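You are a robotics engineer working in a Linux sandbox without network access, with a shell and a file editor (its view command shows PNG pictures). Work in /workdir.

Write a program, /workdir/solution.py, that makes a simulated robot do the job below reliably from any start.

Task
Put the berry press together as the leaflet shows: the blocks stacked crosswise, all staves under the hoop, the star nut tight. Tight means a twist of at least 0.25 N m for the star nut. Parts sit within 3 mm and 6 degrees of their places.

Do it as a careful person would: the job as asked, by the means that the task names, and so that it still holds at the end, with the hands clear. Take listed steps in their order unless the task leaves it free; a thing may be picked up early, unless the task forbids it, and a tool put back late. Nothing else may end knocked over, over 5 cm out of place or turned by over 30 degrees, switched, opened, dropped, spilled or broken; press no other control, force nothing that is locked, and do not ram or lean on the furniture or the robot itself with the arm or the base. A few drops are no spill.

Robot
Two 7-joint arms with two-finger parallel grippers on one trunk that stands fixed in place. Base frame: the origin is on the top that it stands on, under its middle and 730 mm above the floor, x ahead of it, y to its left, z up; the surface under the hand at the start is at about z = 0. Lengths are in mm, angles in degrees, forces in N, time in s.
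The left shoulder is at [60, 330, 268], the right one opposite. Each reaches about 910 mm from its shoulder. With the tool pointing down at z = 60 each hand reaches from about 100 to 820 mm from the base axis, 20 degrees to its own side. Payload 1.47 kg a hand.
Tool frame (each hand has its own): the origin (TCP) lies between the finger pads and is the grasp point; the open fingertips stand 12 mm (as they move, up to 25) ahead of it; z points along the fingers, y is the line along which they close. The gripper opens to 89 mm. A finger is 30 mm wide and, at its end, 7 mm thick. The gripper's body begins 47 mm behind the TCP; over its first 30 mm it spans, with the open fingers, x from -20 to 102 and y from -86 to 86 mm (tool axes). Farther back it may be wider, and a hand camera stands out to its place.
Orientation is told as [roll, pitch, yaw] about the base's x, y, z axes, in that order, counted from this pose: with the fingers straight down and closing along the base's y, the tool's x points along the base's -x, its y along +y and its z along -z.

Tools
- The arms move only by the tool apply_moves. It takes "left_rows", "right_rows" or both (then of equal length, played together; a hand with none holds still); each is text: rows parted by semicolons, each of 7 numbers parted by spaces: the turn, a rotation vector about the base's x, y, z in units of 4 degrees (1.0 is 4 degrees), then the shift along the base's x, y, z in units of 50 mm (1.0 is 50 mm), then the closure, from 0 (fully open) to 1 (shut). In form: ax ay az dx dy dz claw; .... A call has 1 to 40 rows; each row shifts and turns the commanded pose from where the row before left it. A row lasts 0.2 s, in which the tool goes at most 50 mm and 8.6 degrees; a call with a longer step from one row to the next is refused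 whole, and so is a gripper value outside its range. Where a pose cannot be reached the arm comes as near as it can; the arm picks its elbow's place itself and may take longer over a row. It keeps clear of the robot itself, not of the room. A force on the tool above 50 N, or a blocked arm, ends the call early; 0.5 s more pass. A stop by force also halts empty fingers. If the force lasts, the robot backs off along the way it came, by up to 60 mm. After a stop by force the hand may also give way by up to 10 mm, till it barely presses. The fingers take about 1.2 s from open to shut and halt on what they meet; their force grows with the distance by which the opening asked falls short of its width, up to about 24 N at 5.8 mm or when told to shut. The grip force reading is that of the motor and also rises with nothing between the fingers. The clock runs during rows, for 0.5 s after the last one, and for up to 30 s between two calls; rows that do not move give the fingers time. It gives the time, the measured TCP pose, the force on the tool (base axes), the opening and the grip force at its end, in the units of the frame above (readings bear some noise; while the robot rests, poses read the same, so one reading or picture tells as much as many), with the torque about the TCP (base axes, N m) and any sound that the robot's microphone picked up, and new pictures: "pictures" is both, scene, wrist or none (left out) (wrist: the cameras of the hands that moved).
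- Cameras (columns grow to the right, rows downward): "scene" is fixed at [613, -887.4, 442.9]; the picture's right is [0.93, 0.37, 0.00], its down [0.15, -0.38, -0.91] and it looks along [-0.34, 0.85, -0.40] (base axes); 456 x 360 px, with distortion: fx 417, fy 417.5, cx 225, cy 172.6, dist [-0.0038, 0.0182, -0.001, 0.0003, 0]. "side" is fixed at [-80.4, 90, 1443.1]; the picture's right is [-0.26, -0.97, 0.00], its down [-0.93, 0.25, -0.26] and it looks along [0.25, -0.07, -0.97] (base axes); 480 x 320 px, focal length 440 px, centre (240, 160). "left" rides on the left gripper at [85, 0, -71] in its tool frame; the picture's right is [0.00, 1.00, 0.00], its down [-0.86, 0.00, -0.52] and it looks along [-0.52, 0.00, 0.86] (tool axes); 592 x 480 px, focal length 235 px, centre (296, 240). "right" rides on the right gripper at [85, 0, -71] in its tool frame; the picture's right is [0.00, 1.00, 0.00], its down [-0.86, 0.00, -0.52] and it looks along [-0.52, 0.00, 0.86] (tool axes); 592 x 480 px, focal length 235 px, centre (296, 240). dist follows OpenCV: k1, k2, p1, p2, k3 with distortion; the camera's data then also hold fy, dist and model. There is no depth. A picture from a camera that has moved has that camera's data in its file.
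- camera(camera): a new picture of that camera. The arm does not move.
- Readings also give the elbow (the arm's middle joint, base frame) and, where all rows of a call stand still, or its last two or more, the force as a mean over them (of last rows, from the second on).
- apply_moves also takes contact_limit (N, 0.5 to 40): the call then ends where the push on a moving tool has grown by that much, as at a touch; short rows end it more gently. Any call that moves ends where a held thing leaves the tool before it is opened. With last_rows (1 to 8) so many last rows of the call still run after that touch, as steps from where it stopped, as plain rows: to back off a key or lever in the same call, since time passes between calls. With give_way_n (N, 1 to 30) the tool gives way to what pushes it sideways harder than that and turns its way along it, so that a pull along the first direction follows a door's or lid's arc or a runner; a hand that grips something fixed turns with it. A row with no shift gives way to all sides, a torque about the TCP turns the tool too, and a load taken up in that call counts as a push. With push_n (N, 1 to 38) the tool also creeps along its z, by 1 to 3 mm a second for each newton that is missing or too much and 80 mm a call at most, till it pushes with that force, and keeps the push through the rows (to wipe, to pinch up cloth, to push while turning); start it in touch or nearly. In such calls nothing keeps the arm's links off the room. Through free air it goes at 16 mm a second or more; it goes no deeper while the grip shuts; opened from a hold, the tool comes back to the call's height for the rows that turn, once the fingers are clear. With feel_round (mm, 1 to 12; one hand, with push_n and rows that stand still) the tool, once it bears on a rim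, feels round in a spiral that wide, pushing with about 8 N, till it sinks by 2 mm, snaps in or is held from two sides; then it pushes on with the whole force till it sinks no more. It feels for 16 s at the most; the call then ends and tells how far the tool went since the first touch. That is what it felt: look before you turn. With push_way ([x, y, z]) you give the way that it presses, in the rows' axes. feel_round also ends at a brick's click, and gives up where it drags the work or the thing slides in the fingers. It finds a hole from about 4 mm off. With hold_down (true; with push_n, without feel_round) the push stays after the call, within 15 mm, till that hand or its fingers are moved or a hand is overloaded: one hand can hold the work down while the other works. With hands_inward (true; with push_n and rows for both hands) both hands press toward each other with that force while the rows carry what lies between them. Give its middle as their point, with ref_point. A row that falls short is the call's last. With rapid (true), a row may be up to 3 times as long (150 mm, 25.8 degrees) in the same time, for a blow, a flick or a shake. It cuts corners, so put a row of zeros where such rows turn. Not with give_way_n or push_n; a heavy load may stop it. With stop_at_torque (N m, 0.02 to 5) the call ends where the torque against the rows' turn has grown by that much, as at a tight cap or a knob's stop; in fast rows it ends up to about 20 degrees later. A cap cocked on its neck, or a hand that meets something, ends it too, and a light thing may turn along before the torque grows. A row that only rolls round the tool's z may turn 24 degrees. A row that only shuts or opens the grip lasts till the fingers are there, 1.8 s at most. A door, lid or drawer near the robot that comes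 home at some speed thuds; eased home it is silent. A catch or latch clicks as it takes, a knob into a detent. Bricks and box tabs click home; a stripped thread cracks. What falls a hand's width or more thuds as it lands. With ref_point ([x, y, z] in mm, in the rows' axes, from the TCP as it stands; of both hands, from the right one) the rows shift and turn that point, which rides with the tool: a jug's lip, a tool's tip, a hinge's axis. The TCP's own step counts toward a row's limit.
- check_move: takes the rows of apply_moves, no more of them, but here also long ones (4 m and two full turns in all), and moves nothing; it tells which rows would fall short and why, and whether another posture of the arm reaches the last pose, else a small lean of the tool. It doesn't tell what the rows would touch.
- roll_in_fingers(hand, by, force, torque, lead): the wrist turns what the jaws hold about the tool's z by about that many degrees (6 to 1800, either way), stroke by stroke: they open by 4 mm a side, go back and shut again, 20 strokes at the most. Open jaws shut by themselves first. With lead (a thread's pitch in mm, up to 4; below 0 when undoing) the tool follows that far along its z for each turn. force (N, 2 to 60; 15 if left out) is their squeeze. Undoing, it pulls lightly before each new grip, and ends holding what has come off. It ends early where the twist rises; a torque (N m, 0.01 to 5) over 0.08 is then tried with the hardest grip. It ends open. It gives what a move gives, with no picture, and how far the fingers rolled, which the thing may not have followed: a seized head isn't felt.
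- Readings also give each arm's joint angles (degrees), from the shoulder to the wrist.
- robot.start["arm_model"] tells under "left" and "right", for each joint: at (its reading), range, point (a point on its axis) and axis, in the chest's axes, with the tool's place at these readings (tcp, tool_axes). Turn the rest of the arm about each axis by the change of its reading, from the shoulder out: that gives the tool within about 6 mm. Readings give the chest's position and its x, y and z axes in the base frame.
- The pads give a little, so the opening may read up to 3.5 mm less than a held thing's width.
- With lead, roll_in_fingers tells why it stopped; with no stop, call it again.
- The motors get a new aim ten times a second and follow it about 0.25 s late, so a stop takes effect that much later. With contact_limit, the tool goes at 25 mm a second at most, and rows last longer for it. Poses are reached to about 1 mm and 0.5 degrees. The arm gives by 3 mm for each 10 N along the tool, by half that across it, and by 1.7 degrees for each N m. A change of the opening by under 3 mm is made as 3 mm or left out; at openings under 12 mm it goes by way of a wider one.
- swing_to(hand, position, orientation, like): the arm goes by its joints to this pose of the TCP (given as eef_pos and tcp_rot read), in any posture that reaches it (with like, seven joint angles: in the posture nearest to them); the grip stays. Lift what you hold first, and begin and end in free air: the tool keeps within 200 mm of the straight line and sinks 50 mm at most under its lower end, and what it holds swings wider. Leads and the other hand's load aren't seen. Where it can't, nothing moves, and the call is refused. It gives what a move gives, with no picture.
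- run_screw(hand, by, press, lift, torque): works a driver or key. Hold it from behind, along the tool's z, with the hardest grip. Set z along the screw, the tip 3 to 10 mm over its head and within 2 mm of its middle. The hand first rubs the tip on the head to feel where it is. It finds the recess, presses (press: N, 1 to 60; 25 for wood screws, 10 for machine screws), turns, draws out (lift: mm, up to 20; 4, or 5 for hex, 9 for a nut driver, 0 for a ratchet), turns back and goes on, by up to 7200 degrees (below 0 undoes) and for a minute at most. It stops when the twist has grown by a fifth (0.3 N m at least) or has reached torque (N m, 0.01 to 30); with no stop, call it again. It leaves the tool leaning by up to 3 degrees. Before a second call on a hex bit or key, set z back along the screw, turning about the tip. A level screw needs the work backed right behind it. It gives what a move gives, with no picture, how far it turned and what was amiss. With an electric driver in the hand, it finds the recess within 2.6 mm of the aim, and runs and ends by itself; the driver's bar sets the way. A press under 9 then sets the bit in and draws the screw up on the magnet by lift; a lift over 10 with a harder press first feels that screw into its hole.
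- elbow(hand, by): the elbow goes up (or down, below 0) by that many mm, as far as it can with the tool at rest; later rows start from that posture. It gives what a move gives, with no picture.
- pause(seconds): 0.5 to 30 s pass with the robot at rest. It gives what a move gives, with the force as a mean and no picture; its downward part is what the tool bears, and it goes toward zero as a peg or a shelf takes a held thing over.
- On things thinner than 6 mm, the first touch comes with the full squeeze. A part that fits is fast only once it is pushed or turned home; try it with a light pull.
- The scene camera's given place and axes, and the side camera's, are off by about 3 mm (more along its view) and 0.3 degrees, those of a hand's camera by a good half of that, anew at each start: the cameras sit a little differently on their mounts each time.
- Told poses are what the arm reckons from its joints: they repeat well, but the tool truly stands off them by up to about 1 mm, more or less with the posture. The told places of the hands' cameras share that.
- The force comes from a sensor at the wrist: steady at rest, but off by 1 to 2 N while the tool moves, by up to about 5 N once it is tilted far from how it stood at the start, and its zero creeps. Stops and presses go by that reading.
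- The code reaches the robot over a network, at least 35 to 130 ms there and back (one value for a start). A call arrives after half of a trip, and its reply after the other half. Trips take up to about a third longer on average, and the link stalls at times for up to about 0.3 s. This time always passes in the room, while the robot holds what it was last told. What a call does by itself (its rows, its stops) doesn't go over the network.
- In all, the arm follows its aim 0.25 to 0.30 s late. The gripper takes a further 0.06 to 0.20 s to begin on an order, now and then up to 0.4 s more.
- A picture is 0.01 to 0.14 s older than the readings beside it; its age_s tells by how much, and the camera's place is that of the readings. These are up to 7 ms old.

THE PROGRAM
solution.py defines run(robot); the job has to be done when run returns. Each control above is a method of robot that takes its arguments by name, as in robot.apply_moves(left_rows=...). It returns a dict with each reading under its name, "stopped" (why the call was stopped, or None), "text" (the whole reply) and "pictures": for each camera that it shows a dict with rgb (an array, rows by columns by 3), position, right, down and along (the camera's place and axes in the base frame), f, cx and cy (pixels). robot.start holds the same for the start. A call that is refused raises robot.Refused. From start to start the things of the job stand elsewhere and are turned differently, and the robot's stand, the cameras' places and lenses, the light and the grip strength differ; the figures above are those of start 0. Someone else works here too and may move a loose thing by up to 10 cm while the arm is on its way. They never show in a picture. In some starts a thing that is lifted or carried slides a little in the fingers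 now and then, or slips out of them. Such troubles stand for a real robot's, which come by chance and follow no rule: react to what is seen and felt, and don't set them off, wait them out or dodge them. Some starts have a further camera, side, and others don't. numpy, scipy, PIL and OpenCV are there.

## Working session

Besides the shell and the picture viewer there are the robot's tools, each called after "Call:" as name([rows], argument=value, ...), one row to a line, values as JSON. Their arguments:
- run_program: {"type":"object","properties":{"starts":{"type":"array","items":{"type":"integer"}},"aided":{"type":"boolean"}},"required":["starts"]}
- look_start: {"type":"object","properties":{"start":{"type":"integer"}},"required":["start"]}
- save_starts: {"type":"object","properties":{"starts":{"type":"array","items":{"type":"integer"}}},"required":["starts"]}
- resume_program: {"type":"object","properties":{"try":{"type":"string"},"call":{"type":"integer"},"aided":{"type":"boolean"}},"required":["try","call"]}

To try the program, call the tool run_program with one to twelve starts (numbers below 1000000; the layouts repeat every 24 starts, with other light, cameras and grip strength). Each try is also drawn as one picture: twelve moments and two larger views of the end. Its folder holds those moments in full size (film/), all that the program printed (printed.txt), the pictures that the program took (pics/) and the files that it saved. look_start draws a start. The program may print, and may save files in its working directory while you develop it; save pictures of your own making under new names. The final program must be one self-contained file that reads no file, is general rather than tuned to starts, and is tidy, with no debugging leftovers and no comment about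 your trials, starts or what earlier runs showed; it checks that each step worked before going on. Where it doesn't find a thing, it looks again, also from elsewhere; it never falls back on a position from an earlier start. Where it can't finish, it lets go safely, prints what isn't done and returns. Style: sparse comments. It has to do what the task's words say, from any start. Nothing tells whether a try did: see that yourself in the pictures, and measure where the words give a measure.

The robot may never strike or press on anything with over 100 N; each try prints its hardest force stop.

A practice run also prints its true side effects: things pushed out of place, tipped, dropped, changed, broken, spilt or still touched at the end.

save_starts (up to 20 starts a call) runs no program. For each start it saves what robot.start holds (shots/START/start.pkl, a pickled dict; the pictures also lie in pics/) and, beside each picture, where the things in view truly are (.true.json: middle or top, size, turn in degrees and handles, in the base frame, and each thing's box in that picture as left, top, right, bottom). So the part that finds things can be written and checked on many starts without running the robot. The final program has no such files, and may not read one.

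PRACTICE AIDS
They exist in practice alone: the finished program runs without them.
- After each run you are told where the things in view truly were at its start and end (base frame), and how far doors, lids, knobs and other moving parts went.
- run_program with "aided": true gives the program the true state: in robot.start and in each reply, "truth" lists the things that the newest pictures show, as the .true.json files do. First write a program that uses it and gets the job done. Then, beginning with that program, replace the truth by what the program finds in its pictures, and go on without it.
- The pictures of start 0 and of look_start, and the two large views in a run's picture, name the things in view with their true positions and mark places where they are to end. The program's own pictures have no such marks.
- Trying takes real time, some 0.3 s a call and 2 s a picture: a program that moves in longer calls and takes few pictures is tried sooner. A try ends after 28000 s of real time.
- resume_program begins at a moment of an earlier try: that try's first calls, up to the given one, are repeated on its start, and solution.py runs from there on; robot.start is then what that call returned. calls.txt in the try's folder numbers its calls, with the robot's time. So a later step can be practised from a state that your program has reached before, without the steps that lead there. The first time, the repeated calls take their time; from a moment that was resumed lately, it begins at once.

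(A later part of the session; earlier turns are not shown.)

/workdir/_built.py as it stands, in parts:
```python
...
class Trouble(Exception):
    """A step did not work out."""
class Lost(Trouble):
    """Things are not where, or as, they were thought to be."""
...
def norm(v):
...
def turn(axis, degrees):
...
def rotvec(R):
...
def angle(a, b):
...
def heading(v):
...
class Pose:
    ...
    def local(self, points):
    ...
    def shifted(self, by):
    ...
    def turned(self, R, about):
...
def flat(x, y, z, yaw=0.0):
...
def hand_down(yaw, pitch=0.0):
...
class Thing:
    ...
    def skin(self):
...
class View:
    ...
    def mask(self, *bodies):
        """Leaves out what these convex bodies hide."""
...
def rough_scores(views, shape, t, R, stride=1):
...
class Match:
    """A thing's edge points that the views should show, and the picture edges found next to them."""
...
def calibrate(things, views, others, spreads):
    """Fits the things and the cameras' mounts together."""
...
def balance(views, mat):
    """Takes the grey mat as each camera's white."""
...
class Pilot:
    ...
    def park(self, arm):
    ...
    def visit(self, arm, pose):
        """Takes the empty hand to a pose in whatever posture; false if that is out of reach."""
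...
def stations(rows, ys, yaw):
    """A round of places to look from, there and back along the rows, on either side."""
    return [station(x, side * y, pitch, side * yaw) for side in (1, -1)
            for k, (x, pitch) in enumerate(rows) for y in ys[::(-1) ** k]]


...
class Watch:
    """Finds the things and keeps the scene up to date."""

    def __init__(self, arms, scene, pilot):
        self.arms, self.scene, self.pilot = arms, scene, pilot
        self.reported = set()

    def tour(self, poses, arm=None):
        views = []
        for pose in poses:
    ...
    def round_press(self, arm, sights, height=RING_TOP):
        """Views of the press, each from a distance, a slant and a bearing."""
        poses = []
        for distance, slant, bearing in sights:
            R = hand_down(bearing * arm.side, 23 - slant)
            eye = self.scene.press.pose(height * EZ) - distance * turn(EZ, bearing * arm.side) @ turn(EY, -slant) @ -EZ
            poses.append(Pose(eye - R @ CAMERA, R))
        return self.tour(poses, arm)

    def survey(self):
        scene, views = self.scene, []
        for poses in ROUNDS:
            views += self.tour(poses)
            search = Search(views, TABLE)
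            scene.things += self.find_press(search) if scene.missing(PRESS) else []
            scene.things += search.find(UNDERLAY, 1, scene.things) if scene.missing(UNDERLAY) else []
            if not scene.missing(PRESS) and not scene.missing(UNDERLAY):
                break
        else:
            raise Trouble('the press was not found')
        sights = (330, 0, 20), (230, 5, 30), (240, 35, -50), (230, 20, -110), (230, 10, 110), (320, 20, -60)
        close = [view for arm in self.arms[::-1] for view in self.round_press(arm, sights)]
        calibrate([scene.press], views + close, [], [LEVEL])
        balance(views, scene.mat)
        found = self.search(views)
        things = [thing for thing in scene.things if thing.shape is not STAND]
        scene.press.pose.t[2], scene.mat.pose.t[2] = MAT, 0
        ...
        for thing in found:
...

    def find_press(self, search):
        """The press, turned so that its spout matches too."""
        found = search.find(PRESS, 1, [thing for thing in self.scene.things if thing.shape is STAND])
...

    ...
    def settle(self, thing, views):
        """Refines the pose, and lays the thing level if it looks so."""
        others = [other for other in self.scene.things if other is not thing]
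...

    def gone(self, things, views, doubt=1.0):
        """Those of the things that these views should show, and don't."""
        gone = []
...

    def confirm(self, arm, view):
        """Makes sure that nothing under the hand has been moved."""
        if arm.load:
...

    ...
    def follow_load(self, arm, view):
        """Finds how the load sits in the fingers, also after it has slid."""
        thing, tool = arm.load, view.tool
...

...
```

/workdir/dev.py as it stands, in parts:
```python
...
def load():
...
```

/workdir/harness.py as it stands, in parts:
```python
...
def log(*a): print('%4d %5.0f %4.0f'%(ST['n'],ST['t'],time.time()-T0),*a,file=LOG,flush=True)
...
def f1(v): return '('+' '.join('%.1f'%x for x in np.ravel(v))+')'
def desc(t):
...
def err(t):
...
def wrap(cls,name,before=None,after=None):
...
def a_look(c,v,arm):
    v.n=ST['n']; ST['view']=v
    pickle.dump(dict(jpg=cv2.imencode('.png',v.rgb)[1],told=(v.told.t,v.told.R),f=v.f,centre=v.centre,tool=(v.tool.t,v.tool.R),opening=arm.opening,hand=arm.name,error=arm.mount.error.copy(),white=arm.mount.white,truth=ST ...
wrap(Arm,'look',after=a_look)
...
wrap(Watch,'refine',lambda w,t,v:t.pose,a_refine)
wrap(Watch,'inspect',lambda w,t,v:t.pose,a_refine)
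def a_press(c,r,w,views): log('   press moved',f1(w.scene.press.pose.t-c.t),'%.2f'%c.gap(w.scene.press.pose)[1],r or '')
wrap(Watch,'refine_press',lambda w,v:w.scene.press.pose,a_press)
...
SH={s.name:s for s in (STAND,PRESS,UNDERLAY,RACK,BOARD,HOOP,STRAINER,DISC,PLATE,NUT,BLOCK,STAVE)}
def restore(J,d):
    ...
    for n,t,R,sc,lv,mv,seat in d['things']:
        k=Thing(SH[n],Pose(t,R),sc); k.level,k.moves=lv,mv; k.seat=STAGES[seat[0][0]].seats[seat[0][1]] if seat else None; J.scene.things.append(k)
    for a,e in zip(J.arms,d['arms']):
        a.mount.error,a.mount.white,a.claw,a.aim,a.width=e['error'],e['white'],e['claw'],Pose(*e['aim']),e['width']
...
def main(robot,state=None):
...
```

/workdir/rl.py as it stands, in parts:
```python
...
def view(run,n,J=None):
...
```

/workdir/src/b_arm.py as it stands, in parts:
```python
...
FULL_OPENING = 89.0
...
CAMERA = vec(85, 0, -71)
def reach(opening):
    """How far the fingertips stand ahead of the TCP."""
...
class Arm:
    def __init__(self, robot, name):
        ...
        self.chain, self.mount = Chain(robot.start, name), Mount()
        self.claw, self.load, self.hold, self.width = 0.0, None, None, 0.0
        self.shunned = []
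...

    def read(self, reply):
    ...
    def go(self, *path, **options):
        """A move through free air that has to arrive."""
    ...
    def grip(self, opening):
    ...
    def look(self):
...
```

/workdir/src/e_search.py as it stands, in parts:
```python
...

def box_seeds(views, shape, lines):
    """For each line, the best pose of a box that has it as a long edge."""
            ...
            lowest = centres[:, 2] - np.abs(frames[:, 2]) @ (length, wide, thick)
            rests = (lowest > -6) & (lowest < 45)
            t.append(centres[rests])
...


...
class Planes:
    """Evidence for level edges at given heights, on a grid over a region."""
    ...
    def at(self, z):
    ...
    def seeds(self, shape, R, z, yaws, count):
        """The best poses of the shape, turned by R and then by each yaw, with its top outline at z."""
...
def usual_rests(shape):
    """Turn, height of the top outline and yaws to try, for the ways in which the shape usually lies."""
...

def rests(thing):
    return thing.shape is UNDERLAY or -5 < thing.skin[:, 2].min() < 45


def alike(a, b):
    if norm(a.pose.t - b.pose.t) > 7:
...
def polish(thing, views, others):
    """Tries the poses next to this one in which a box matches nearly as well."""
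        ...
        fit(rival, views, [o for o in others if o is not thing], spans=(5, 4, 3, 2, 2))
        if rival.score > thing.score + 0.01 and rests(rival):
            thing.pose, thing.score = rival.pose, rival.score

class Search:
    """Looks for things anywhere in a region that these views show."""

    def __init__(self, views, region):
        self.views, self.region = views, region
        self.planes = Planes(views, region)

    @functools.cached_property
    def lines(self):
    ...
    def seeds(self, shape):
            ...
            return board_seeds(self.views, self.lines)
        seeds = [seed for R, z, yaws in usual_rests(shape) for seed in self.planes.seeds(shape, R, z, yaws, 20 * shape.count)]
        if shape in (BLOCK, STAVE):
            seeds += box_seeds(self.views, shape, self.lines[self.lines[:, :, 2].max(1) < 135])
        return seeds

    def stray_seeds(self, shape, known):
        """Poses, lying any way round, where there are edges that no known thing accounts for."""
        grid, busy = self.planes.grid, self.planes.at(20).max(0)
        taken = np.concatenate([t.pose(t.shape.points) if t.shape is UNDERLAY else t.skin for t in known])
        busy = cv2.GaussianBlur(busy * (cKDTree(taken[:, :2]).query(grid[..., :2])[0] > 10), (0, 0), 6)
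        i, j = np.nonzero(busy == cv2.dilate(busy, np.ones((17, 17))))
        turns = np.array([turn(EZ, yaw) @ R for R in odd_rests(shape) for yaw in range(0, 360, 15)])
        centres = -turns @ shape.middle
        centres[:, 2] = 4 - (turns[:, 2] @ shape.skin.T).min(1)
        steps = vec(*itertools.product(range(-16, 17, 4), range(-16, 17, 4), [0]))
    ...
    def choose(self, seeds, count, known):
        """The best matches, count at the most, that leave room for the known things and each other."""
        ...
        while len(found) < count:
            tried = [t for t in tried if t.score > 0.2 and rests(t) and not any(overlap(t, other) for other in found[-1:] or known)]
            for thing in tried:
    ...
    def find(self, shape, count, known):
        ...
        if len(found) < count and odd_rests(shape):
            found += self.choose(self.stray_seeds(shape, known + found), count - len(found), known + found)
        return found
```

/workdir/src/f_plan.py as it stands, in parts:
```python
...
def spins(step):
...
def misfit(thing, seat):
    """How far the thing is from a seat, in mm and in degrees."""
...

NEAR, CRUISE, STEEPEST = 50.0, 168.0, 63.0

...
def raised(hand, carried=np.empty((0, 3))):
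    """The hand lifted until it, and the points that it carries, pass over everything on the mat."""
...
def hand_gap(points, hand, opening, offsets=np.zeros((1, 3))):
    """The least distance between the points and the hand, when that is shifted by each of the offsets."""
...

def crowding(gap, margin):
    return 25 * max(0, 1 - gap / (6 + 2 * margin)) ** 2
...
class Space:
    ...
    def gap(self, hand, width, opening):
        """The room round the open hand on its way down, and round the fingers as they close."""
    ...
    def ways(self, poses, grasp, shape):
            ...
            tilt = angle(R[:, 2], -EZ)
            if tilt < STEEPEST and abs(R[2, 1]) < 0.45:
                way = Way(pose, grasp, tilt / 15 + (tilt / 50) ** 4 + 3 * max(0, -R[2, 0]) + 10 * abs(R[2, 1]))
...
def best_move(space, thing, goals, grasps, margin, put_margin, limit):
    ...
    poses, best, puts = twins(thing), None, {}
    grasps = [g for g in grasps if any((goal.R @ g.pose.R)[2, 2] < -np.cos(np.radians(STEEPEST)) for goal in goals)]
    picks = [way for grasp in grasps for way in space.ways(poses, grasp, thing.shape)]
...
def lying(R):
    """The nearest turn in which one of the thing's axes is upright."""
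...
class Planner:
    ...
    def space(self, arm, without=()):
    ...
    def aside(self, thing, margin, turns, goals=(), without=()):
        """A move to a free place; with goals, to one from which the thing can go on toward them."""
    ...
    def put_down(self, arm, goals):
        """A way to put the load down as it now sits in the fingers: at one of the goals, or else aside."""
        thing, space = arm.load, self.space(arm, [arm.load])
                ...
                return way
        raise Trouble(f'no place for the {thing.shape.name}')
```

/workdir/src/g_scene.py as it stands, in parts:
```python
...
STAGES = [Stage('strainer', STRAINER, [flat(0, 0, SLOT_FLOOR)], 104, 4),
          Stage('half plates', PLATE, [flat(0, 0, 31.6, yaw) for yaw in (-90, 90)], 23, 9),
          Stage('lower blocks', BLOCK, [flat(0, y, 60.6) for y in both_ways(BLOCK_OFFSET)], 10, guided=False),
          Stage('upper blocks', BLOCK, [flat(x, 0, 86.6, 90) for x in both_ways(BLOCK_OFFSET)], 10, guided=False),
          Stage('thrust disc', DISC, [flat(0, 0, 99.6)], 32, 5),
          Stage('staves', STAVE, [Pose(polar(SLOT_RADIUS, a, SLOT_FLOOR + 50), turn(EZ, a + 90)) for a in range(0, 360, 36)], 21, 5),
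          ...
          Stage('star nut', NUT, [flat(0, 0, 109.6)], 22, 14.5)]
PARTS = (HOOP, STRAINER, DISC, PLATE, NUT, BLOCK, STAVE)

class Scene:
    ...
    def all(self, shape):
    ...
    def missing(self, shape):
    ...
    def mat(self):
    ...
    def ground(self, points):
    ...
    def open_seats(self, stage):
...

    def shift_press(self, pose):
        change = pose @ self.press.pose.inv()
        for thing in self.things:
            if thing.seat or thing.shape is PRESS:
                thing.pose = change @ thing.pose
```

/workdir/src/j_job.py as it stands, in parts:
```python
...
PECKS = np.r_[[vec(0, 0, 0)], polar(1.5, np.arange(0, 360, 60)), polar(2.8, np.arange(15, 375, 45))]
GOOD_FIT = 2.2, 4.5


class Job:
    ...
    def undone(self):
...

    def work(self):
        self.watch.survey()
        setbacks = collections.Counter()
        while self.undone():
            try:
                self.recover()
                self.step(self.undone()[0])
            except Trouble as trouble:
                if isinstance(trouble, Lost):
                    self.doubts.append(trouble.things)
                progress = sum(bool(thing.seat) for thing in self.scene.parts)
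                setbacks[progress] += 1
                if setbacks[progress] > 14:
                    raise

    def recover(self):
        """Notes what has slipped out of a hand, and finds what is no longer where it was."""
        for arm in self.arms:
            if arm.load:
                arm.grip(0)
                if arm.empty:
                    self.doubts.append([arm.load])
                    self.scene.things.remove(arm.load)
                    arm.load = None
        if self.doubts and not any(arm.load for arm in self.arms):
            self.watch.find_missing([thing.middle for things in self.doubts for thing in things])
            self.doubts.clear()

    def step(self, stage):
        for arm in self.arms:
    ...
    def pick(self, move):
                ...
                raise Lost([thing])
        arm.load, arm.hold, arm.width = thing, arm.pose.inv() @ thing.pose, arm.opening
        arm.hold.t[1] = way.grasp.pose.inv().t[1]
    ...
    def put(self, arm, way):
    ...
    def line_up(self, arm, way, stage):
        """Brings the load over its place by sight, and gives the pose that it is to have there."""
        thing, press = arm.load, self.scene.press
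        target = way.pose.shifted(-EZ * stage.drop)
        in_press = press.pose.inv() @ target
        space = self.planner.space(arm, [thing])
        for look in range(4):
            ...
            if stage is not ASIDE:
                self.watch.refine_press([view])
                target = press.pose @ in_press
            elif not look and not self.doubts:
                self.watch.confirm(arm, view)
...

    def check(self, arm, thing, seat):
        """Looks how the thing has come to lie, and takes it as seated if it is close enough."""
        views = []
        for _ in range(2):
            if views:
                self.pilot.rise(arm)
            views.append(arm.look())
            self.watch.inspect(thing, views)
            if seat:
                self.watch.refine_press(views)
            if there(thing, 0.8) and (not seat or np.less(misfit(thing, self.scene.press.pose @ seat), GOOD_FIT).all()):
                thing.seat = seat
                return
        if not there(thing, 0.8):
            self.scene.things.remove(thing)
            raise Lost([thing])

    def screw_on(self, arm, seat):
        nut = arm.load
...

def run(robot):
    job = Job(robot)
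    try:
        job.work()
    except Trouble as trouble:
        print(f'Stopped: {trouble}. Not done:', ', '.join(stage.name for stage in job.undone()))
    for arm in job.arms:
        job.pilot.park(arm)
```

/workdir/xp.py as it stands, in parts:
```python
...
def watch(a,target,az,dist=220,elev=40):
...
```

```bash
cd /workdir; grep -h "load \|left the tool" runs/02[123]_start1/log.txt | cut -c1-170 | head -70
```

```text
 119   183  147       . apply r (341.8 85.8 124.0) (-0.1 29.9 -60.3) F (-0.4 0.5 -0.5) op 0.0 j7 -104 stopped in row 9 (right hand): the held thing left the tool
 158   238  193    load strainer (340.8 -74.4 193.7) y60.0 t0.3 sc0.65L in hand (-0.7 -0.3 0.1) (0.1 -0.4 0.1) ERR(-0.2 -0.4 0.7) true y144.0 t0
 161   241  196    load strainer (339.8 -74.3 149.3) y60.0 t0.4 sc0.61L in hand (0.2 -0.2 0.0) (0.0 -0.1 0.0) ERR(0.8 -0.3 0.3) true y144.0 t0
 180   289  240    load half plate (367.2 -71.1 192.1) y-86.2 t0.9 sc0.58L in hand (-2.3 -0.3 0.8) (-0.5 -0.5 -3.5) ERR(0.2 0.9 -1.9) true y-86.0 t0
 183   296  247    load half plate (366.1 -76.5 71.1) y-90.2 t0.6 sc0.44L in hand (-0.0 -0.1 -0.3) (0.2 0.5 0.1) ERR(0.1 0.5 -1.9) true y-90.0 t1
 185   297  249    load half plate (365.8 -75.2 71.2) y-89.8 t0.3 sc0.48L in hand (-0.0 -0.0 0.0) (0.1 0.2 0.1) ERR(-0.2 -0.2 -1.8) true y-89.0 t0
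 202   335  282       . swing r (352.8 75.7 260.1) (0.4 0.4 -92.9) F (1.7 -0.3 1.3) op 12.9 j7 -33 stopped (right hand): the held thing left the tool
 242   389  326    load half plate (313.5 -75.9 191.9) y90.3 t0.8 sc0.58L in hand (0.1 -0.8 0.6) (-0.2 -0.6 -0.1) ERR(-0.5 0.1 -1.1) true y91.0 t0
 245   395  333    load half plate (313.9 -74.8 70.6) y89.9 t0.3 sc0.47L in hand (-0.3 -0.1 0.2) (0.0 0.1 -0.1) ERR(-0.1 0.2 -1.4) true y90.0 t1
 262   428  367    load block (339.6 -94.8 198.3) y-0.4 t0.2 sc0.56L in hand (0.7 -0.1 0.2) (0.1 -0.0 -0.0) ERR(0.6 1.2 0.3) true y180.0 t0
 265   434  374    load block (339.0 -94.2 78.6) y-0.3 t0.5 sc0.30L in hand (0.6 -0.3 -0.3) (0.1 -0.5 -0.0) ERR(-0.0 1.8 0.6) true y180.0 t0
 111   168  136    load strainer (339.9 -74.8 171.6) y-75.0 t0.3 sc0.57L in hand (-2.8 0.8 5.4) (0.2 0.5 0.2) ERR(-1.1 1.2 0.6) true y-98.0 t1
 113   170  138    load strainer (338.6 -75.5 149.6) y-75.1 t0.2 sc0.56L in hand (-0.3 -0.4 -0.1) (0.0 -0.0 0.1) ERR(-0.4 1.5 0.6) true y-98.0 t2
 133   219  180    load half plate (366.2 -73.7 176.0) y-90.3 t0.5 sc0.51L in hand (0.3 -0.4 0.1) (-0.0 0.1 0.2) ERR(0.2 -0.7 -1.0) true y-90.0 t1
 135   225  186    load half plate (365.9 -75.0 70.5) y-89.8 t0.2 sc0.46L in hand (0.1 -0.2 0.1) (-0.0 0.1 0.0) ERR(-0.1 -1.0 -0.5) true y-89.0 t0
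 152   258  216    load half plate (313.8 -74.5 175.4) y89.6 t0.3 sc0.55L in hand (0.7 -0.5 0.2) (-0.0 -0.1 0.1) ERR(-0.2 1.5 -0.6) true y90.0 t0
 154   264  221    load half plate (313.4 -74.4 70.9) y90.0 t0.3 sc0.45L in hand (-0.3 -0.2 -0.1) (-0.0 -0.0 0.1) ERR(-0.6 1.6 -1.1) true y91.0 t0
 171   293  253    load block (339.4 -95.3 180.2) y-0.1 t0.2 sc0.53L in hand (0.8 -0.2 0.1) (0.0 0.0 -0.0) ERR(0.4 0.7 -0.8) true y180.0 t0
 173   298  260    load block (339.6 -95.0 78.6) y-0.2 t0.2 sc0.31L in hand (0.3 0.0 -0.0) (-0.0 0.0 0.1) ERR(-0.4 1.0 -0.4) true y180.0 t0
 196   333  300    load block (340.2 -49.8 184.9) y0.0 t0.3 sc0.56L in hand (3.1 0.0 -2.2) (-0.2 0.5 -0.4) ERR(0.2 4.2 -0.1) true y0.0 t0
 198   339  307    load block (340.1 -52.9 78.7) y0.1 t0.3 sc0.53L in hand (-0.1 -0.0 -0.0) (0.0 0.1 -0.1) ERR(0.1 4.1 0.7) true y0.0 t0
 216   362  340    load block (340.8 -52.8 181.4) y-0.5 t0.0 sc0.60L in hand (-0.2 -0.2 -0.1) (-0.0 -0.0 0.1) ERR(-0.2 1.2 -0.6) true y-1.0 t0
 218   368  346    load block (340.3 -52.8 78.4) y-0.1 t0.0 sc0.40L in hand (0.5 -0.1 0.0) (0.0 -0.0 -0.1) ERR(-0.7 1.2 -0.6) true y0.0 t0
 236   401  381    load block (361.2 -72.9 180.2) y89.5 t0.0 sc0.49L in hand (-0.3 -0.4 -0.1) (-0.0 -0.0 0.1) ERR(0.2 -0.9 -0.8) true y90.0 t0
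 238   405  386    load block (361.4 -74.8 104.6) y89.9 t0.1 sc0.49L in hand (-0.2 -0.0 -0.1) (0.0 -0.0 0.0) ERR(0.4 -0.8 -0.4) true y90.0 t0
 263   445  430    load block (319.4 -73.9 181.0) y-90.3 t0.1 sc0.57L in hand (0.3 0.0 -0.0) (-0.0 -0.1 0.2) ERR(1.4 0.1 -0.0) true y-90.0 t0
 265   450  435    load block (319.0 -75.5 105.0) y-90.4 t0.2 sc0.33L in hand (-0.4 -0.0 -0.1) (-0.0 -0.0 0.2) ERR(1.0 -0.5 -0.0) true y-90.0 t0
 283   480  473    load thrust disc (340.0 -73.8 173.7) y-135.2 t0.4 sc0.61L in hand (0.5 -0.5 0.1) (0.0 -0.0 0.0) ERR(-0.0 0.2 -1.3) true y-15.0 t0
 285   482  476    load thrust disc (339.0 -74.4 143.8) y-134.8 t0.1 sc0.62L in hand (0.3 -0.5 -0.0) (-0.0 -0.1 -0.0) ERR(-0.0 0.6 -1.2) true y-15.0 t0
 302   510  511    load stave (358.7 -133.9 216.2) y-162.0 t0.2 sc0.45L in hand (0.1 -0.3 0.0) (-0.0 -0.1 -0.2) ERR(0.7 1.1 0.2) true y18.0 t0
 304   516  518    load stave (358.9 -133.7 101.4) y-162.0 t0.2 sc0.49L in hand (0.2 0.0 0.1) (0.0 -0.1 0.0) ERR(-0.1 0.3 -0.6) true y18.0 t0
 309   520  524    load stave (359.5 -131.9 210.7) y-161.8 t0.2 sc0.44L in hand (0.0 -0.3 0.0) (-0.0 -0.0 -0.2) ERR(0.5 1.1 -0.3) true y18.0 t0
 313   523  529    load stave (407.8 -73.6 197.2) y-90.1 t0.1 sc0.41L in hand (0.4 0.0 0.1) (0.0 -0.0 0.0) ERR(-0.2 0.4 -0.8) true y90.0 t0
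 317   526  532    load stave (418.1 -73.9 166.3) y-89.5 t0.0 sc0.47L in hand (-0.1 -0.1 -0.0) (0.0 0.1 -0.1) ERR(-0.9 1.1 -0.7) true y90.0 t0
 321   529  536    load stave (364.2 75.6 218.0) y-119.9 t0.2 sc0.56L in hand (0.1 -0.1 0.0) (0.0 0.1 -0.1) ERR(-0.8 1.6 -1.0) true y60.0 t0
 323   536  544    load stave (365.4 75.1 69.5) y-120.2 t0.3 sc0.49L in hand (-0.1 0.4 -0.0) (-0.0 0.0 0.3) ERR(0.4 1.1 -0.5) true y60.0 t0
 398   630  632    load stave (365.2 75.0 217.6) y150.1 t0.2 sc0.50L in hand (0.3 0.1 0.1) (-0.0 -0.1 0.1) ERR(0.2 -1.0 -0.4) true y-30.0 t0
 400   637  640    load stave (364.9 75.8 70.1) y150.1 t0.2 sc0.00L in hand (0.0 0.0 -0.0) (-0.0 -0.0 0.0) ERR(0.9 -1.2 0.1) true y-30.0 t0
 446   697  710    load stave (364.9 74.9 217.2) y149.8 t0.0 sc0.47L in hand (0.4 0.1 0.1) (-0.0 -0.0 0.1) ERR(0.9 -1.1 0.2) true y-30.0 t0
 448   704  718    load stave (370.9 71.0 77.3) y150.3 t5.7 sc0.56L in hand (7.1 -0.1 -7.5) (0.1 -5.7 -0.5) ERR(6.9 -4.0 7.3) true y-30.0 t0
 450   706  721    load stave (364.9 76.0 70.8) y150.3 t0.2 sc0.50L in hand (0.2 0.1 0.0) (-0.0 0.0 0.0) ERR(5.9 -4.0 8.8) true y-30.0 t6
 467   729  757    load stave (364.2 75.2 217.7) y148.4 t1.2 sc0.56L in hand (0.6 0.3 0.7) (-1.2 0.1 0.9) ERR(0.2 -0.8 -0.3) true y-31.0 t0
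 469   736  766    load stave (365.0 75.2 70.0) y149.9 t0.3 sc0.45L in hand (-0.3 0.0 -0.1) (0.0 0.1 0.0) ERR(1.0 -0.8 -1.0) true y-29.0 t1
 485   760  800    load stave (365.2 76.2 218.0) y149.4 t0.1 sc0.46L in hand (0.5 0.2 0.1) (-0.0 -0.1 0.1) ERR(0.2 -0.8 -0.0) true y-31.0 t0
 487   767  808    load stave (364.9 75.1 70.1) y149.9 t0.1 sc0.47L in hand (0.0 -0.1 0.0) (-0.0 -0.0 -0.0) ERR(0.9 -0.9 0.1) true y-30.0 t0
 502   789  844    load stave (364.2 75.1 218.4) y150.5 t0.1 sc0.53L in hand (0.5 0.0 0.1) (-0.0 -0.1 0.0) ERR(0.2 -0.9 0.4) true y-29.0 t0
 504   796  852    load stave (364.8 75.3 70.4) y149.7 t0.0 sc0.51L in hand (-0.0 0.3 0.0) (0.0 0.0 0.2) ERR(0.8 -0.7 -0.6) true y-30.0 t0
 520   820  881    load stave (364.8 75.1 218.6) y150.0 t0.1 sc0.48L in hand (0.4 0.0 0.1) (-0.0 -0.1 0.0) ERR(0.8 -0.9 0.6) true y-30.0 t0
 522   827  887    load stave (365.1 75.4 70.0) y149.9 t0.2 sc0.46L in hand (-0.1 0.1 -0.0) (0.0 -0.0 0.1) ERR(1.1 -0.6 -0.0) true y-30.0 t0
 538   850  916    load stave (364.7 75.3 218.4) y149.9 t0.1 sc0.48L in hand (0.4 0.2 0.1) (-0.0 -0.1 0.1) ERR(0.7 -0.7 -0.6) true y-30.0 t0
 540   857  923    load stave (371.1 71.8 76.5) y150.6 t5.2 sc0.53L in hand (6.6 -0.4 -6.6) (0.4 -5.1 -0.7) ERR(6.1 -3.2 6.5) true y-30.0 t0
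 542   859  926    load stave (365.0 75.0 70.6) y150.0 t0.3 sc0.52L in hand (0.1 0.0 0.0) (-0.0 -0.0 0.0) ERR(6.0 -4.0 7.6) true y-30.0 t5
 560   883  960    load stave (365.5 75.1 217.9) y150.3 t0.0 sc0.54L in hand (0.3 0.0 0.1) (-0.0 -0.0 0.0) ERR(0.5 -0.9 -0.1) true y-30.0 t0
 562   890  968    load stave (365.7 74.9 70.2) y150.0 t0.1 sc0.51L in hand (0.1 0.2 0.0) (-0.0 -0.0 0.1) ERR(0.7 -1.1 -0.8) true y-30.0 t0
 578   913  994    load stave (364.0 75.1 218.7) y150.1 t0.1 sc0.50L in hand (0.2 0.1 0.0) (-0.0 0.0 0.1) ERR(1.0 -0.9 -0.3) true y-30.0 t0
 580   920 1002    load stave (365.4 75.2 70.8) y150.1 t0.1 sc0.48L in hand (-0.0 -0.1 -0.0) (0.0 0.0 -0.0) ERR(0.4 -0.8 -0.2) true y-30.0 t0
 596   944 1030    load stave (365.2 75.4 217.5) y149.6 t0.2 sc0.52L in hand (0.5 0.1 0.1) (-0.0 -0.1 0.0) ERR(0.2 -0.6 -0.5) true y-30.0 t0
 598   951 1038    load stave (364.9 75.0 69.6) y149.9 t0.1 sc0.47L in hand (-0.1 0.1 -0.0) (0.0 0.0 0.1) ERR(0.9 -1.0 -0.4) true y-30.0 t0
 615   975 1066    load stave (364.3 74.5 218.5) y150.6 t0.0 sc0.49L in hand (0.2 0.0 0.0) (-0.0 -0.0 0.0) ERR(0.3 -0.5 -0.5) true y-29.0 t0
 617   982 1073    load stave (365.2 74.6 70.0) y150.1 t0.0 sc0.47L in hand (-0.2 0.0 -0.1) (0.0 0.0 0.0) ERR(1.2 -0.4 0.0) true y-30.0 t0
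 633  1005 1100    load stave (365.0 75.1 218.9) y150.6 t0.1 sc0.48L in hand (0.5 0.1 0.1) (-0.0 -0.1 0.0) ERR(1.0 -0.9 -0.1) true y-29.0 t0
 635  1012 1108    load stave (365.4 75.4 70.5) y150.0 t0.1 sc0.52L in hand (-0.1 0.1 -0.0) (0.0 0.0 0.1) ERR(0.4 -0.6 -0.5) true y-30.0 t0
 651  1036 1137    load stave (364.6 75.0 218.6) y149.6 t0.1 sc0.45L in hand (0.5 0.2 0.1) (-0.0 -0.1 0.1) ERR(0.6 -0.0 -0.4) true y-30.0 t0
 653  1043 1145    load stave (365.3 75.3 70.0) y150.0 t0.0 sc0.44L in hand (-0.2 0.0 -0.0) (0.0 0.0 0.0) ERR(0.3 -0.7 0.0) true y-30.0 t0
 668  1065 1174    load stave (365.2 74.9 218.3) y150.5 t0.1 sc0.51L in hand (0.5 0.2 0.1) (-0.0 -0.0 0.1) ERR(0.2 -1.1 -0.7) true y-29.0 t0
 670  1072 1181    load stave (372.4 72.0 78.0) y151.3 t5.8 sc0.56L in hand (7.8 -0.5 -7.7) (0.7 -5.7 -1.2) ERR(7.4 -4.0 7.0) true y-30.0 t0
 672  1074 1183    load stave (364.6 75.2 70.4) y150.1 t0.1 sc0.49L in hand (-0.0 0.1 0.0) (0.0 -0.0 0.1) ERR(6.6 -3.8 8.4) true y-31.0 t6
 690  1098 1218    load stave (365.1 74.7 218.3) y149.7 t0.2 sc0.53L in hand (0.3 0.1 0.1) (-0.0 -0.1 0.1) ERR(1.1 -0.3 0.3) true y-30.0 t0
 692  1104 1226    load stave (365.3 75.2 70.1) y149.8 t0.1 sc0.47L in hand (-0.0 -0.1 0.0) (-0.0 0.0 -0.1) ERR(1.3 -0.8 0.1) true y-30.0 t0
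 708  1128 1255    load stave (371.0 70.8 217.6) y149.5 t2.6 sc0.54L in hand (7.6 0.2 0.5) (-0.6 -2.6 0.6) ERR(8.0 -4.2 14.6) true y-30.0 t1
```

```bash
cd /workdir; cp -r src /tmp/src_ctx3; python - <<'E'
import re
def sub(f,a,b,c=1):
    s=open(f).read(); assert s.count(a)>=1,(f,a); open(f,'w').write(s.replace(a,b) if c==0 else s.replace(a,b,c))
# scene
sub('src/g_scene.py','''        change = pose @ self.press.pose.inv()
        for thing in self.things:
            if thing.seat or thing.shape is PRESS:
                thing.pose = change @ thing.pose
''','''        pose = flat(*pose.t[:2], MAT, heading(pose.R[:, 0]))
        change, self.press.pose = pose @ self.press.pose.inv(), pose
        for thing in self.things:
            if thing.seat:
                thing.pose = change @ thing.pose
''')
# search
f='src/e_search.py'
sub(f,'def box_seeds(views, shape, lines):','def box_seeds(views, shape, lines, ceiling):')
sub(f,'(lowest < 45)','(lowest < ceiling)')
sub(f,'''def rests(thing):
    return thing.shape is UNDERLAY or -5 < thing.skin[:, 2].min() < 45


''','')
sub(f,'rival.score > thing.score + 0.01 and rests(rival)','rival.score > thing.score + 0.01 and rival.skin[:, 2].min() > -5')
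sub(f,'''    """Looks for things anywhere in a region that these views show."""

    def __init__(self, views, region):
        self.views, self.region = views, region
        self.planes = Planes(views, region)
''','''    """Looks for things anywhere in a region that these views show, where they rest about as high as one of the floors."""

    def __init__(self, views, region, floors=(0,)):
        self.views, self.region, self.floors = views, region, floors
        self.planes, self.ceiling = Planes(views, region), max(floors) + 45

    def rests(self, thing):
        return thing.shape is UNDERLAY or -5 < thing.skin[:, 2].min() < self.ceiling
''')
sub(f,'''        seeds = [seed for R, z, yaws in usual_rests(shape) for seed in self.planes.seeds(shape, R, z, yaws, 20 * shape.count)]
''','''        seeds = [seed for R, z, yaws in usual_rests(shape) for floor in self.floors
                 for seed in self.planes.seeds(shape, R, z + floor, yaws, 20 * shape.count)]
''')
sub(f,'self.lines[self.lines[:, :, 2].max(1) < 135])','self.lines[self.lines[:, :, 2].max(1) < self.ceiling + 90], self.ceiling)')
sub(f,'def stray_seeds(self, shape, known):','def stray_seeds(self, shape, known, floor):')
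sub(f,'self.planes.at(20).max(0)','self.planes.at(floor + 20).max(0)')
sub(f,'''        busy = cv2.GaussianBlur(busy * (cKDTree(taken[:, :2]).query(grid[..., :2])[0] > 10), (0, 0), 6)
''','''        busy = cv2.GaussianBlur(busy * (cKDTree(taken[:, :2]).query(grid[..., :2])[0] > (0 if floor else 10)), (0, 0), 6)
''')
sub(f,'centres[:, 2] = 4 - (turns','centres[:, 2] = floor + 4 - (turns')
sub(f,'t.score > 0.2 and rests(t)','t.score > 0.2 and self.rests(t)')
sub(f,'''            found += self.choose(self.stray_seeds(shape, known + found), count - len(found), known + found)
''','''            seeds = [seed for floor in self.floors for seed in self.stray_seeds(shape, known + found, floor)]
            found += self.choose(seeds, count - len(found), known + found)
''')
# planner
f='src/f_plan.py'
sub(f,'NEAR, CRUISE, STEEPEST = 50.0, 168.0, 63.0','NEAR, CRUISE = 50.0, 168.0\nSTEEPEST, STEEPEST_IN_PRESS = 63.0, 35.0')
sub(f,'if tilt < STEEPEST and abs(R[2, 1]) < 0.45:','if tilt < steepest(pose) and abs(R[2, 1]) < 0.45:')
sub(f,'''def crowding(gap, margin):''','''def steepest(pose):
    return STEEPEST_IN_PRESS if isinstance(pose, Goal) else STEEPEST


def crowding(gap, margin):''')
sub(f,'-np.cos(np.radians(STEEPEST)) for goal','-np.cos(np.radians(steepest(goal))) for goal')
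sub(f,'''at one of the goals, or else aside."""''','''at one of the goals, or aside, or back where it lay."""''')
sub(f,'''        raise Trouble(f'no place for the {thing.shape.name}')
''','''        return arm.taken
''')
sub('src/b_arm.py','self.claw, self.load, self.hold, self.width = 0.0, None, None, 0.0','self.claw, self.width = 0.0, 0.0\n        self.load = self.hold = self.taken = None')
E
cat > src/i_watch.py <<'E'
# ---------------------------------------------------------------- keeping watch

def station(x, y, pitch, yaw=0.0):
    R = hand_down(yaw, pitch)
    return Pose(vec(x, y, 330) - R @ CAMERA, R)


def stations(rows, ys, yaw):
    """A round of places to look from, there and back along the rows, on either side."""
    return [station(x, side * y, pitch, side * yaw) for side in (1, -1)
            for k, (x, pitch) in enumerate(rows) for y in ys[::(-1) ** k]]


ROUNDS = [stations(((240, 35), (400, 12), (520, 25)), (410, 270, 130), 0),
          stations(((200, 40), (330, 30), (480, 15)), (480, 340, 200, 50), -30),
          stations(((280, 50), (420, -10)), (450, 300, 150, 20), 35)]
CALIBRATING_SIGHTS = (330, 0, 20), (230, 5, 30), (240, 35, -50), (230, 20, -110), (230, 10, 110), (320, 20, -60)
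CHECKING_SIGHTS = (235, 25, -10), (235, 25, -90), (235, 25, -170), (235, -25, -90), (225, 0, -90)
TABLE = vec(-90, -600), vec(800, 600)
PRESS_FLOORS = 32, 43, 55, 81, 105

SLID = vec(4, 4, 0.15, 0.01, 0.01, 4)
NUDGED = vec(2, 2, 0.4, 0.6, 0.6, 2)
STANDING = vec(3, 3, 0.6, 0.2, 0.2, 0.6)
LOOSE = vec(3, 3, 3, 4, 4, 4)
HELD = vec(0.5, 0.4, 0.25, 0.15, 0.3, 0.7)
SUNK = vec(0.3, 0.3, 1.5, 0.3, 0.3, 0.5)
SLIPPED = vec(6, 0.8, 6, 2, 8, 3)


def there(thing, doubt=1.0):
    return thing.score > doubt * (0.21 if thing.shape is NUT else 0.32)


class Watch:
    """Finds the things and keeps the scene up to date."""

    def __init__(self, arms, scene, pilot):
        self.arms, self.scene, self.pilot = arms, scene, pilot
        self.reported = set()

    def others(self, thing):
        return [other for other in self.scene.things if other is not thing]

    def tour(self, poses, arm=None):
        views = []
        for pose in poses:
            looker = arm or self.arms[int(pose.t[1] < 0)]
            if hand_gap(self.pilot.planner.space(looker).points, pose, FULL_OPENING) > 8 and self.pilot.visit(looker, raised(pose)):
                if looker.opening < FULL_OPENING - 5:
                    looker.grip(FULL_OPENING)
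                if pose.t[2] < looker.aim.t[2] - 3:
                    looker.go(pose, contact_limit=8)
                views.append(looker.look())
        return views

    def round_press(self, arm, sights, height):
        """Views of the press, each from a distance, a slant and a bearing."""
        poses = []
        for distance, slant, bearing in sights:
            R = hand_down(bearing * arm.side, 23 - slant)
            eye = self.scene.press.pose(height * EZ) - distance * turn(EZ, bearing * arm.side) @ turn(EY, -slant) @ -EZ
            poses.append(Pose(eye - R @ CAMERA, R))
        return self.tour(poses, arm)

    def press_views(self, arm=None):
        arm = arm or self.arms[int(self.scene.press.pose.t[1] < 0)]
        return self.round_press(arm, CHECKING_SIGHTS, 85)

    def survey(self):
        scene, views = self.scene, []
        for poses in ROUNDS:
            views += self.tour(poses)
            search = Search(views, TABLE)
            scene.things += self.find_press(search) if scene.missing(PRESS) else []
            scene.things += search.find(UNDERLAY, 1, scene.things) if scene.missing(UNDERLAY) else []
            if not scene.missing(PRESS) and not scene.missing(UNDERLAY):
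                break
        else:
            raise Trouble('the press was not found')
        close = [view for arm in self.arms[::-1] for view in self.round_press(arm, CALIBRATING_SIGHTS, RING_TOP)]
        calibrate([scene.press], views + close, [], [LEVEL])
        balance(views, scene.mat)
        found = self.search(self.over_table(views))
        things = [thing for thing in scene.things if thing.shape is not STAND]
        scene.shift_press(scene.press.pose)
        scene.mat.pose.t[2] = 0
        calibrate(things, views + close, scene.things, [SLIDING if t.shape in (PRESS, UNDERLAY) else ANY for t in things])
        for thing in found:
            self.settle(thing, views)
        if not self.complete():
            self.find_missing(rounds=ROUNDS[1:], views=views)

    def find_press(self, search):
        """The press, turned so that its spout matches too."""
        found = search.find(PRESS, 1, self.scene.all(STAND))
        rivals = [Thing(PRESS, press.pose @ spin) for press in found for spin in spins(36)]
        for rival in rivals:
            fit(rival, search.views, (), LEVEL, (4, 3, 2))
        return sorted(rivals, key=lambda rival: rival.score)[-1:]

    def complete(self):
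        return not any(self.scene.missing(shape) for shape in (RACK, BOARD, *PARTS))

    def over_table(self, views):
        middle = self.scene.mat.pose.t[:2]
        return Search(views, (middle - (400, 480), middle + (345, 480)))

    def over_press(self, views):
        middle = self.scene.press.pose.t[:2]
        return Search(views, (middle - 125, middle + 125), PRESS_FLOORS)

    def search(self, search, shapes=(RACK, BOARD, *PARTS)):
        """Adds the missing things that the search turns up."""
        scene, count = self.scene, len(self.scene.things)
        for shape in shapes:
            if scene.missing(shape) and len(search.views) > 2:
                scene.things += search.find(shape, scene.missing(shape), scene.things)
        return scene.things[count:]

    def settle(self, thing, views):
        """Refines the pose, and lays the thing level if it looks so."""
        others = self.others(thing)
        fit(thing, views, others, LOOSE, (3, 2, 2))
        if thing.shape is BLOCK:
            polish(thing, views, others)
        righting = lying(thing.pose.R) @ thing.pose.R.T
        thing.level = False
        if norm(rotvec(righting)) < 5:
            rival = Thing(thing.shape, thing.pose.turned(righting, thing.middle))
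            drop = rival.skin[:, 2].min() - self.scene.ground(rival.skin).max()
            rival.pose = rival.pose.shifted(-EZ * drop * (abs(drop) < 4))
            fit(rival, views, others, SLID, (3, 2, 2))
            if rival.score > thing.score - 0.025:
                thing.pose, thing.score, thing.level = rival.pose, rival.score, True

    def gone(self, things, views, doubt=1.0):
        """Those of the things that these views should show, and don't."""
        gone = []
        for thing in things:
            near = [view for view in views if norm(view.pose.t - thing.middle) < 400]
            if near and not thing.seat and thing.shape not in (STAND, UNDERLAY, BOARD):
                probe = Thing(thing.shape, thing.pose)
                match = fit(probe, near, self.others(thing), NUDGED, (3, 2, 2))
                if match.coverage > 0.3 and not there(probe, doubt):
                    gone.append(thing)
        return gone

    def confirm(self, arm, view):
        """Makes sure that nothing under the hand has been moved."""
        if arm.load:
            view.mask(arm.load.skin)
        near = [thing for thing in self.scene.parts if thing is not arm.load and (thing, thing.moves) not in self.reported
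                and norm((thing.middle - arm.pose.t)[:2]) < 200]
        gone = self.gone(near, [view], 0.7)
        if gone:
            self.reported.update((thing, thing.moves) for thing in gone)
            raise Lost(gone)

    def refine(self, thing, views):
        before = thing.pose
        fit(thing, views, self.scene.things, SLID if thing.level else NUDGED, (6, 5, 4, 3, 2, 2))
        if not there(thing):
            thing.pose = before
            raise Lost([thing])

    def lies_level(self, thing, views):
        """Refines the pose of a thing that was put down level; false if it seems to lie otherwise."""
        others, rival = self.others(thing), Thing(thing.shape, thing.pose)
        fit(thing, views, others, SLID, (5, 4, 3, 2, 2))
        fit(rival, views, others, ANY, (8, 8, 6, 4, 3, 2, 2))
        thing.level = there(thing, 0.8) and (rival.score < thing.score + 0.1 or misfit(rival, thing.pose)[1] < 3)
        return thing.level

    def refine_press(self, views):
        """The pose of the press as these views show it."""
        press = self.scene.press
        probe = Thing(PRESS, press.pose)
        fit(probe, views, self.others(press), STANDING, (5, 4, 3, 2, 2))
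        if not there(probe):
            raise Lost([press])
        self.scene.shift_press(probe.pose)
        return probe.pose

    def follow_load(self, arm, view):
        """Finds how the load sits in the fingers, also after it has slid."""
        thing, tool = arm.load, view.tool
        fit(thing, [view], self.others(thing), HELD, (5, 4, 3, 3, 2, 2), tool.R)
        downs = -EZ, -tool.R @ arm.taken.hand.R[2]
        slides = [thing.pose.shifted(depth * down) for down in downs[:1 + (angle(*downs) > 8)] for depth in np.arange(3, 24, 1.5)]
        self.challenge(thing, view, slides, SUNK, np.eye(3), max(thing.score + 0.06, 0.3))
        if not there(thing, 0.7):
            pads = tool(EZ * (reach(arm.opening) - 10))
            slips = [thing.pose.turned(turn(tool.R[:, 1], a), pads).shifted(tool.R @ vec(x, 0, z))
                     for x in range(-12, 13, 2) for z in range(-6, 22, 3) for a in range(-30, 31, 3)]
            self.challenge(thing, view, slips, SLIPPED, tool.R, 0.45)
        arm.hold = tool.inv() @ thing.pose

    def challenge(self, thing, view, poses, spread, axes, bar):
        """Moves the thing to the best of these poses, if that scores over the bar."""
        scores = rough_scores([view], thing.shape, np.array([p.t for p in poses]), np.array([p.R for p in poses]))
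        for k in np.argsort(-scores)[:6]:
            rival = Thing(thing.shape, poses[k])
            fit(rival, [view], self.others(thing), spread, (3, 3, 2, 2), axes)
            if rival.score > bar:
                thing.pose, thing.score, bar = rival.pose, rival.score, rival.score

    def audit(self, views):
        """Checks all that these views show of the parts in the press, and looks there for missing ones."""
        scene = self.scene
        press = self.refine_press(views)
        for thing in scene.parts:
            if norm(press.local(thing.middle)[:2]) < 100 and len(Match(thing, views, scene.things).index) > 100:
                if thing.level and not self.lies_level(thing, views) or not thing.level:
                    fit(thing, views, self.others(thing))
                if not there(thing, 0.8):
                    scene.things.remove(thing)
        for thing in self.search(self.over_press(views), PARTS):
            self.settle(thing, views)
        scene.assign_seats(press)

    def find_missing(self, places=(), rounds=ROUNDS, views=()):
        """Looks for what has moved or is missing: near these places first, then all over, then from elsewhere."""
        scene, tours, views = self.scene, list(rounds), list(views)
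        if len(places):
            near = [pose for pose in tours[0] if norm(np.array(places)[:, :2] - pose(CAMERA)[:2]).min() < 250]
            tours[:1] = near, [pose for pose in tours[0] if pose not in near]
        for k, poses in enumerate(tours):
            views += self.tour(poses)
            gone = self.gone(scene.things, views)
            for press in self.find_press(Search(views, TABLE)) if scene.press in gone else ():
                scene.shift_press(press.pose)
            scene.things = [thing for thing in scene.things if thing not in gone or thing.shape is PRESS]
            for thing in self.search(self.over_table(views)):
                self.settle(thing, views)
            by_press = any(norm((place - scene.press.pose.t)[:2]) < 170 for place in places)
            if not k and (by_press or not self.complete()):
                self.audit(self.press_views())
            if self.complete():
                return
E
python - <<'E'
def sub(f,a,b,c=1):
    s=open(f).read(); assert s.count(a)>=1,(f,a); open(f,'w').write(s.replace(a,b,c))
f='/workdir/src/g_scene.py'
sub(f,'''    def shift_press(self, pose):''','''    def assign_seats(self, press):
        """Counts a part as seated if it lies in a seat, and all the seats of the steps before are taken."""
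        kept, ready = {thing: thing.seat for thing in self.parts}, True
        for thing in kept:
            thing.seat = None
        for stage in STAGES:
            for seat, thing in itertools.product(stage.seats if ready else (), self.all(stage.shape)):
                if np.less(misfit(thing, press @ seat), ALLOWED_FIT if kept[thing] is seat else GOOD_FIT).all():
                    thing.seat = seat
            ready = not self.open_seats(stage)

    def shift_press(self, pose):''')
sub(f,'''PARTS = (HOOP''','''GOOD_FIT, ALLOWED_FIT = (2.2, 4.5), (3.5, 6.5)
PARTS = (HOOP''')
f='/workdir/src/j_job.py'
sub(f,'GOOD_FIT = 2.2, 4.5\n','')
s=open(f).read()
a=s.index('    def work(self):'); b=s.index('    def recover(self):')
s=s[:a]+'''    def work(self):
        self.watch.survey()
        attempts = collections.Counter()
        while self.undone():
            progress = sum(bool(thing.seat) for thing in self.scene.parts)
            attempts[progress] += 1
            if attempts[progress] > PATIENCE:
                raise Trouble(f'no headway with the {self.undone()[0].name}')
            try:
                self.recover()
                if self.undone():
                    self.step(self.undone()[0])
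            except Lost as lost:
                self.doubts.append(lost.things)
            except Trouble:
                pass

    def let_go(self):
        """Puts down what is still held and takes the hands away."""
        for arm in self.arms:
            for _ in range(3):
                with contextlib.suppress(Trouble):
                    if arm.load and not arm.empty:
                        self.put(arm, self.planner.put_down(arm, []))
        for arm in self.arms:
            with contextlib.suppress(Trouble):
                self.pilot.park(arm)

'''+s[b:]
a=s.index('    def check(self'); b=s.index('    def screw_on')
s=s[:a]+'''    def check(self, arm, thing, seat):
        """Looks how the thing has come to lie; from all round, if it is not plainly in its seat."""
        views = [arm.look()]
        level = self.watch.lies_level(thing, views)
        if not seat:
            if not level:
                self.scene.things.remove(thing)
                raise Lost([thing])
        elif level and np.less(misfit(thing, self.watch.refine_press(views) @ seat), GOOD_FIT).all():
            thing.seat = seat
        else:
            thing.level = True
            self.watch.audit(self.watch.press_views(arm))
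            if not self.watch.complete():
                raise Lost([thing])

'''+s[b:]
a=s.index('def run(robot):')
s=s[:a]+'''def run(robot):
    job = Job(robot)
    try:
        job.work()
    except Trouble as trouble:
        print(f'Stopped: {trouble}. Not done:', ', '.join(stage.name for stage in job.undone()))
    job.let_go()
'''
s=s.replace('''                self.watch.refine_press([view])
                target = press.pose @ in_press
''','''                target = self.watch.refine_press([view]) @ in_press
''').replace('''        thing, press = arm.load, self.scene.press
        target = way.pose.shifted(-EZ * stage.drop)
        in_press = press.pose.inv() @ target
''','''        thing, target = arm.load, way.pose.shifted(-EZ * stage.drop)
        in_press = self.scene.press.pose.inv() @ target
''').replace('arm.load, arm.hold, arm.width = thing, arm.pose.inv() @ thing.pose, arm.opening','arm.load, arm.hold, arm.width, arm.taken = thing, arm.pose.inv() @ thing.pose, arm.opening, way')
s=s.replace("PECKS =","PATIENCE = 20\nPECKS =",1)
open(f,'w').write(s)
f='/workdir/harness.py'
sub(f,"wrap(Watch,'inspect',lambda w,t,v:t.pose,a_refine)","wrap(Watch,'lies_level',lambda w,t,v:t.pose,a_refine)\nwrap(Watch,'audit',lambda w,v:log('AUDIT',len(v)),lambda c,r,w,v:[log('    ',desc(t),'seat' if t.seat else 'LOOSE',err(t),r or '') for t in w.scene.parts if norm((t.middle-w.scene.press.pose.t)[:2])<110])")
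sub(f,"'%.2f'%c.gap(w.scene.press.pose)[1],r or '')","'%.2f'%c.gap(w.scene.press.pose)[1],r if isinstance(r,Exception) else f1(np.r_[r.t,rotvec(r.R)]))")
sub(f,"white=arm.mount.white,truth=ST['truth'])","white=arm.mount.white,truth=ST['truth'],hold=arm.load and (arm.load.shape.name,arm.hold.t,arm.hold.R,arm.taken.hand.R),things=[(t.shape.name,t.pose.t,t.pose.R,t.level,bool(t.seat)) for t in ST['job'].scene.things])")
sub(f,"        k=Thing(SH[n],Pose(t,R),sc); k.level","        k=Thing(SH[n],Pose(t,Rotation.from_matrix(R).as_matrix()),sc); k.level")
sub(f,"    for a,e in zip(J.arms,d['arms']):","    J.scene.shift_press(J.scene.press.pose)\n    for k in J.scene.things:\n        if k.seat and 'snap' in ST: k.pose=J.scene.press.pose@k.seat\n    for a,e in zip(J.arms,d['arms']):")
E
cat > solution.py <<'E'
exec(open('/workdir/harness.py').read())
ST['snap']=1
def run(robot): main(robot,'/workdir/runs/023_start1/ov/0290_plan.state')
E
python -c "import dev; dev.load()"
```

```text
(no output)
```

Call:
resume_program(try="023_start1", call=290, aided=true)

```text
start 1: the program ran to its end; ended at 1650 s after 686 calls; force stops 0; side effects: none; picture: runs/024_start1/film.png
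truly, at the start (base frame, mm): round strainer middle [337.0, 94.0, 18.0], turned -85.0 degrees; half pressing plate middle [391.0, 260.0, 16.0], turned -90.0 degrees; half pressing plate middle [302.0, 281.0, 16.0], turned 80.0 degrees; press block middle [215.0, 315.0, 21.0], turned -61.0 degrees; press block middle [194.0, 94.0, 21.0], turned 124.0 degrees; press block middle [94.0, -155.0, 13.0], turned -152.0 degrees; press block middle [220.0, -395.0, 21.0], turned -90.0 degrees; red thrust disc middle [390.0, -245.0, 13.0], turned -90.0 degrees; basket stave middle [494.0, -51.0, 58.0], turned 4.0 degrees; basket stave middle [557.0, 112.0, 10.0], turned 114.0 degrees; basket stave middle [569.0, 165.0, 16.0], turned -179.0 degrees; basket stave middle [542.0, 208.0, 50.0], turned 178.0 degrees; basket stave middle [540.0, 348.0, 50.0], turned 7.0 degrees; basket stave middle [470.0, -235.0, 58.0], turned -90.0 degrees; basket stave middle [464.0, -182.0, 58.0], turned 119.0 degrees; basket stave middle [508.0, -369.0, 58.0], turned 46.0 degrees
truly, at the end (base frame, mm): round strainer middle [339.0, -75.0, 46.0], turned -98.0 degrees; half pressing plate middle [366.0, -74.0, 48.0], turned -89.0 degrees; half pressing plate middle [315.0, -75.0, 48.0], turned 91.0 degrees; press block middle [386.0, -257.0, 21.0], turned -90.0 degrees; press block middle [385.0, 75.0, 21.0], turned 30.0 degrees; press block middle [225.0, 225.0, 21.0], turned 120.0 degrees; press block middle [474.0, -145.0, 21.0], turned 60.0 degrees; red thrust disc middle [305.0, 115.0, 13.0], turned -59.0 degrees; basket stave middle [304.0, 294.0, 58.0], turned -120.0 degrees; basket stave middle [557.0, 112.0, 10.0], turned 114.0 degrees; basket stave middle [569.0, 165.0, 16.0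], turned -179.0 degrees; basket stave middle [225.0, 54.0, 58.0], turned 60.0 degrees; basket stave middle [386.0, 294.0, 58.0], turned 0.0 degrees; basket stave middle [470.0, -235.0, 58.0], turned -90.0 degrees; basket stave middle [224.0, -184.0, 58.0], turned -61.0 degrees; basket stave middle [355.0, 215.0, 58.0], turned 60.0 degrees
Stopped: no headway with the strainer. Not done: strainer, half plates, lower blocks, upper blocks, thrust disc, staves, hoop, star nut
```

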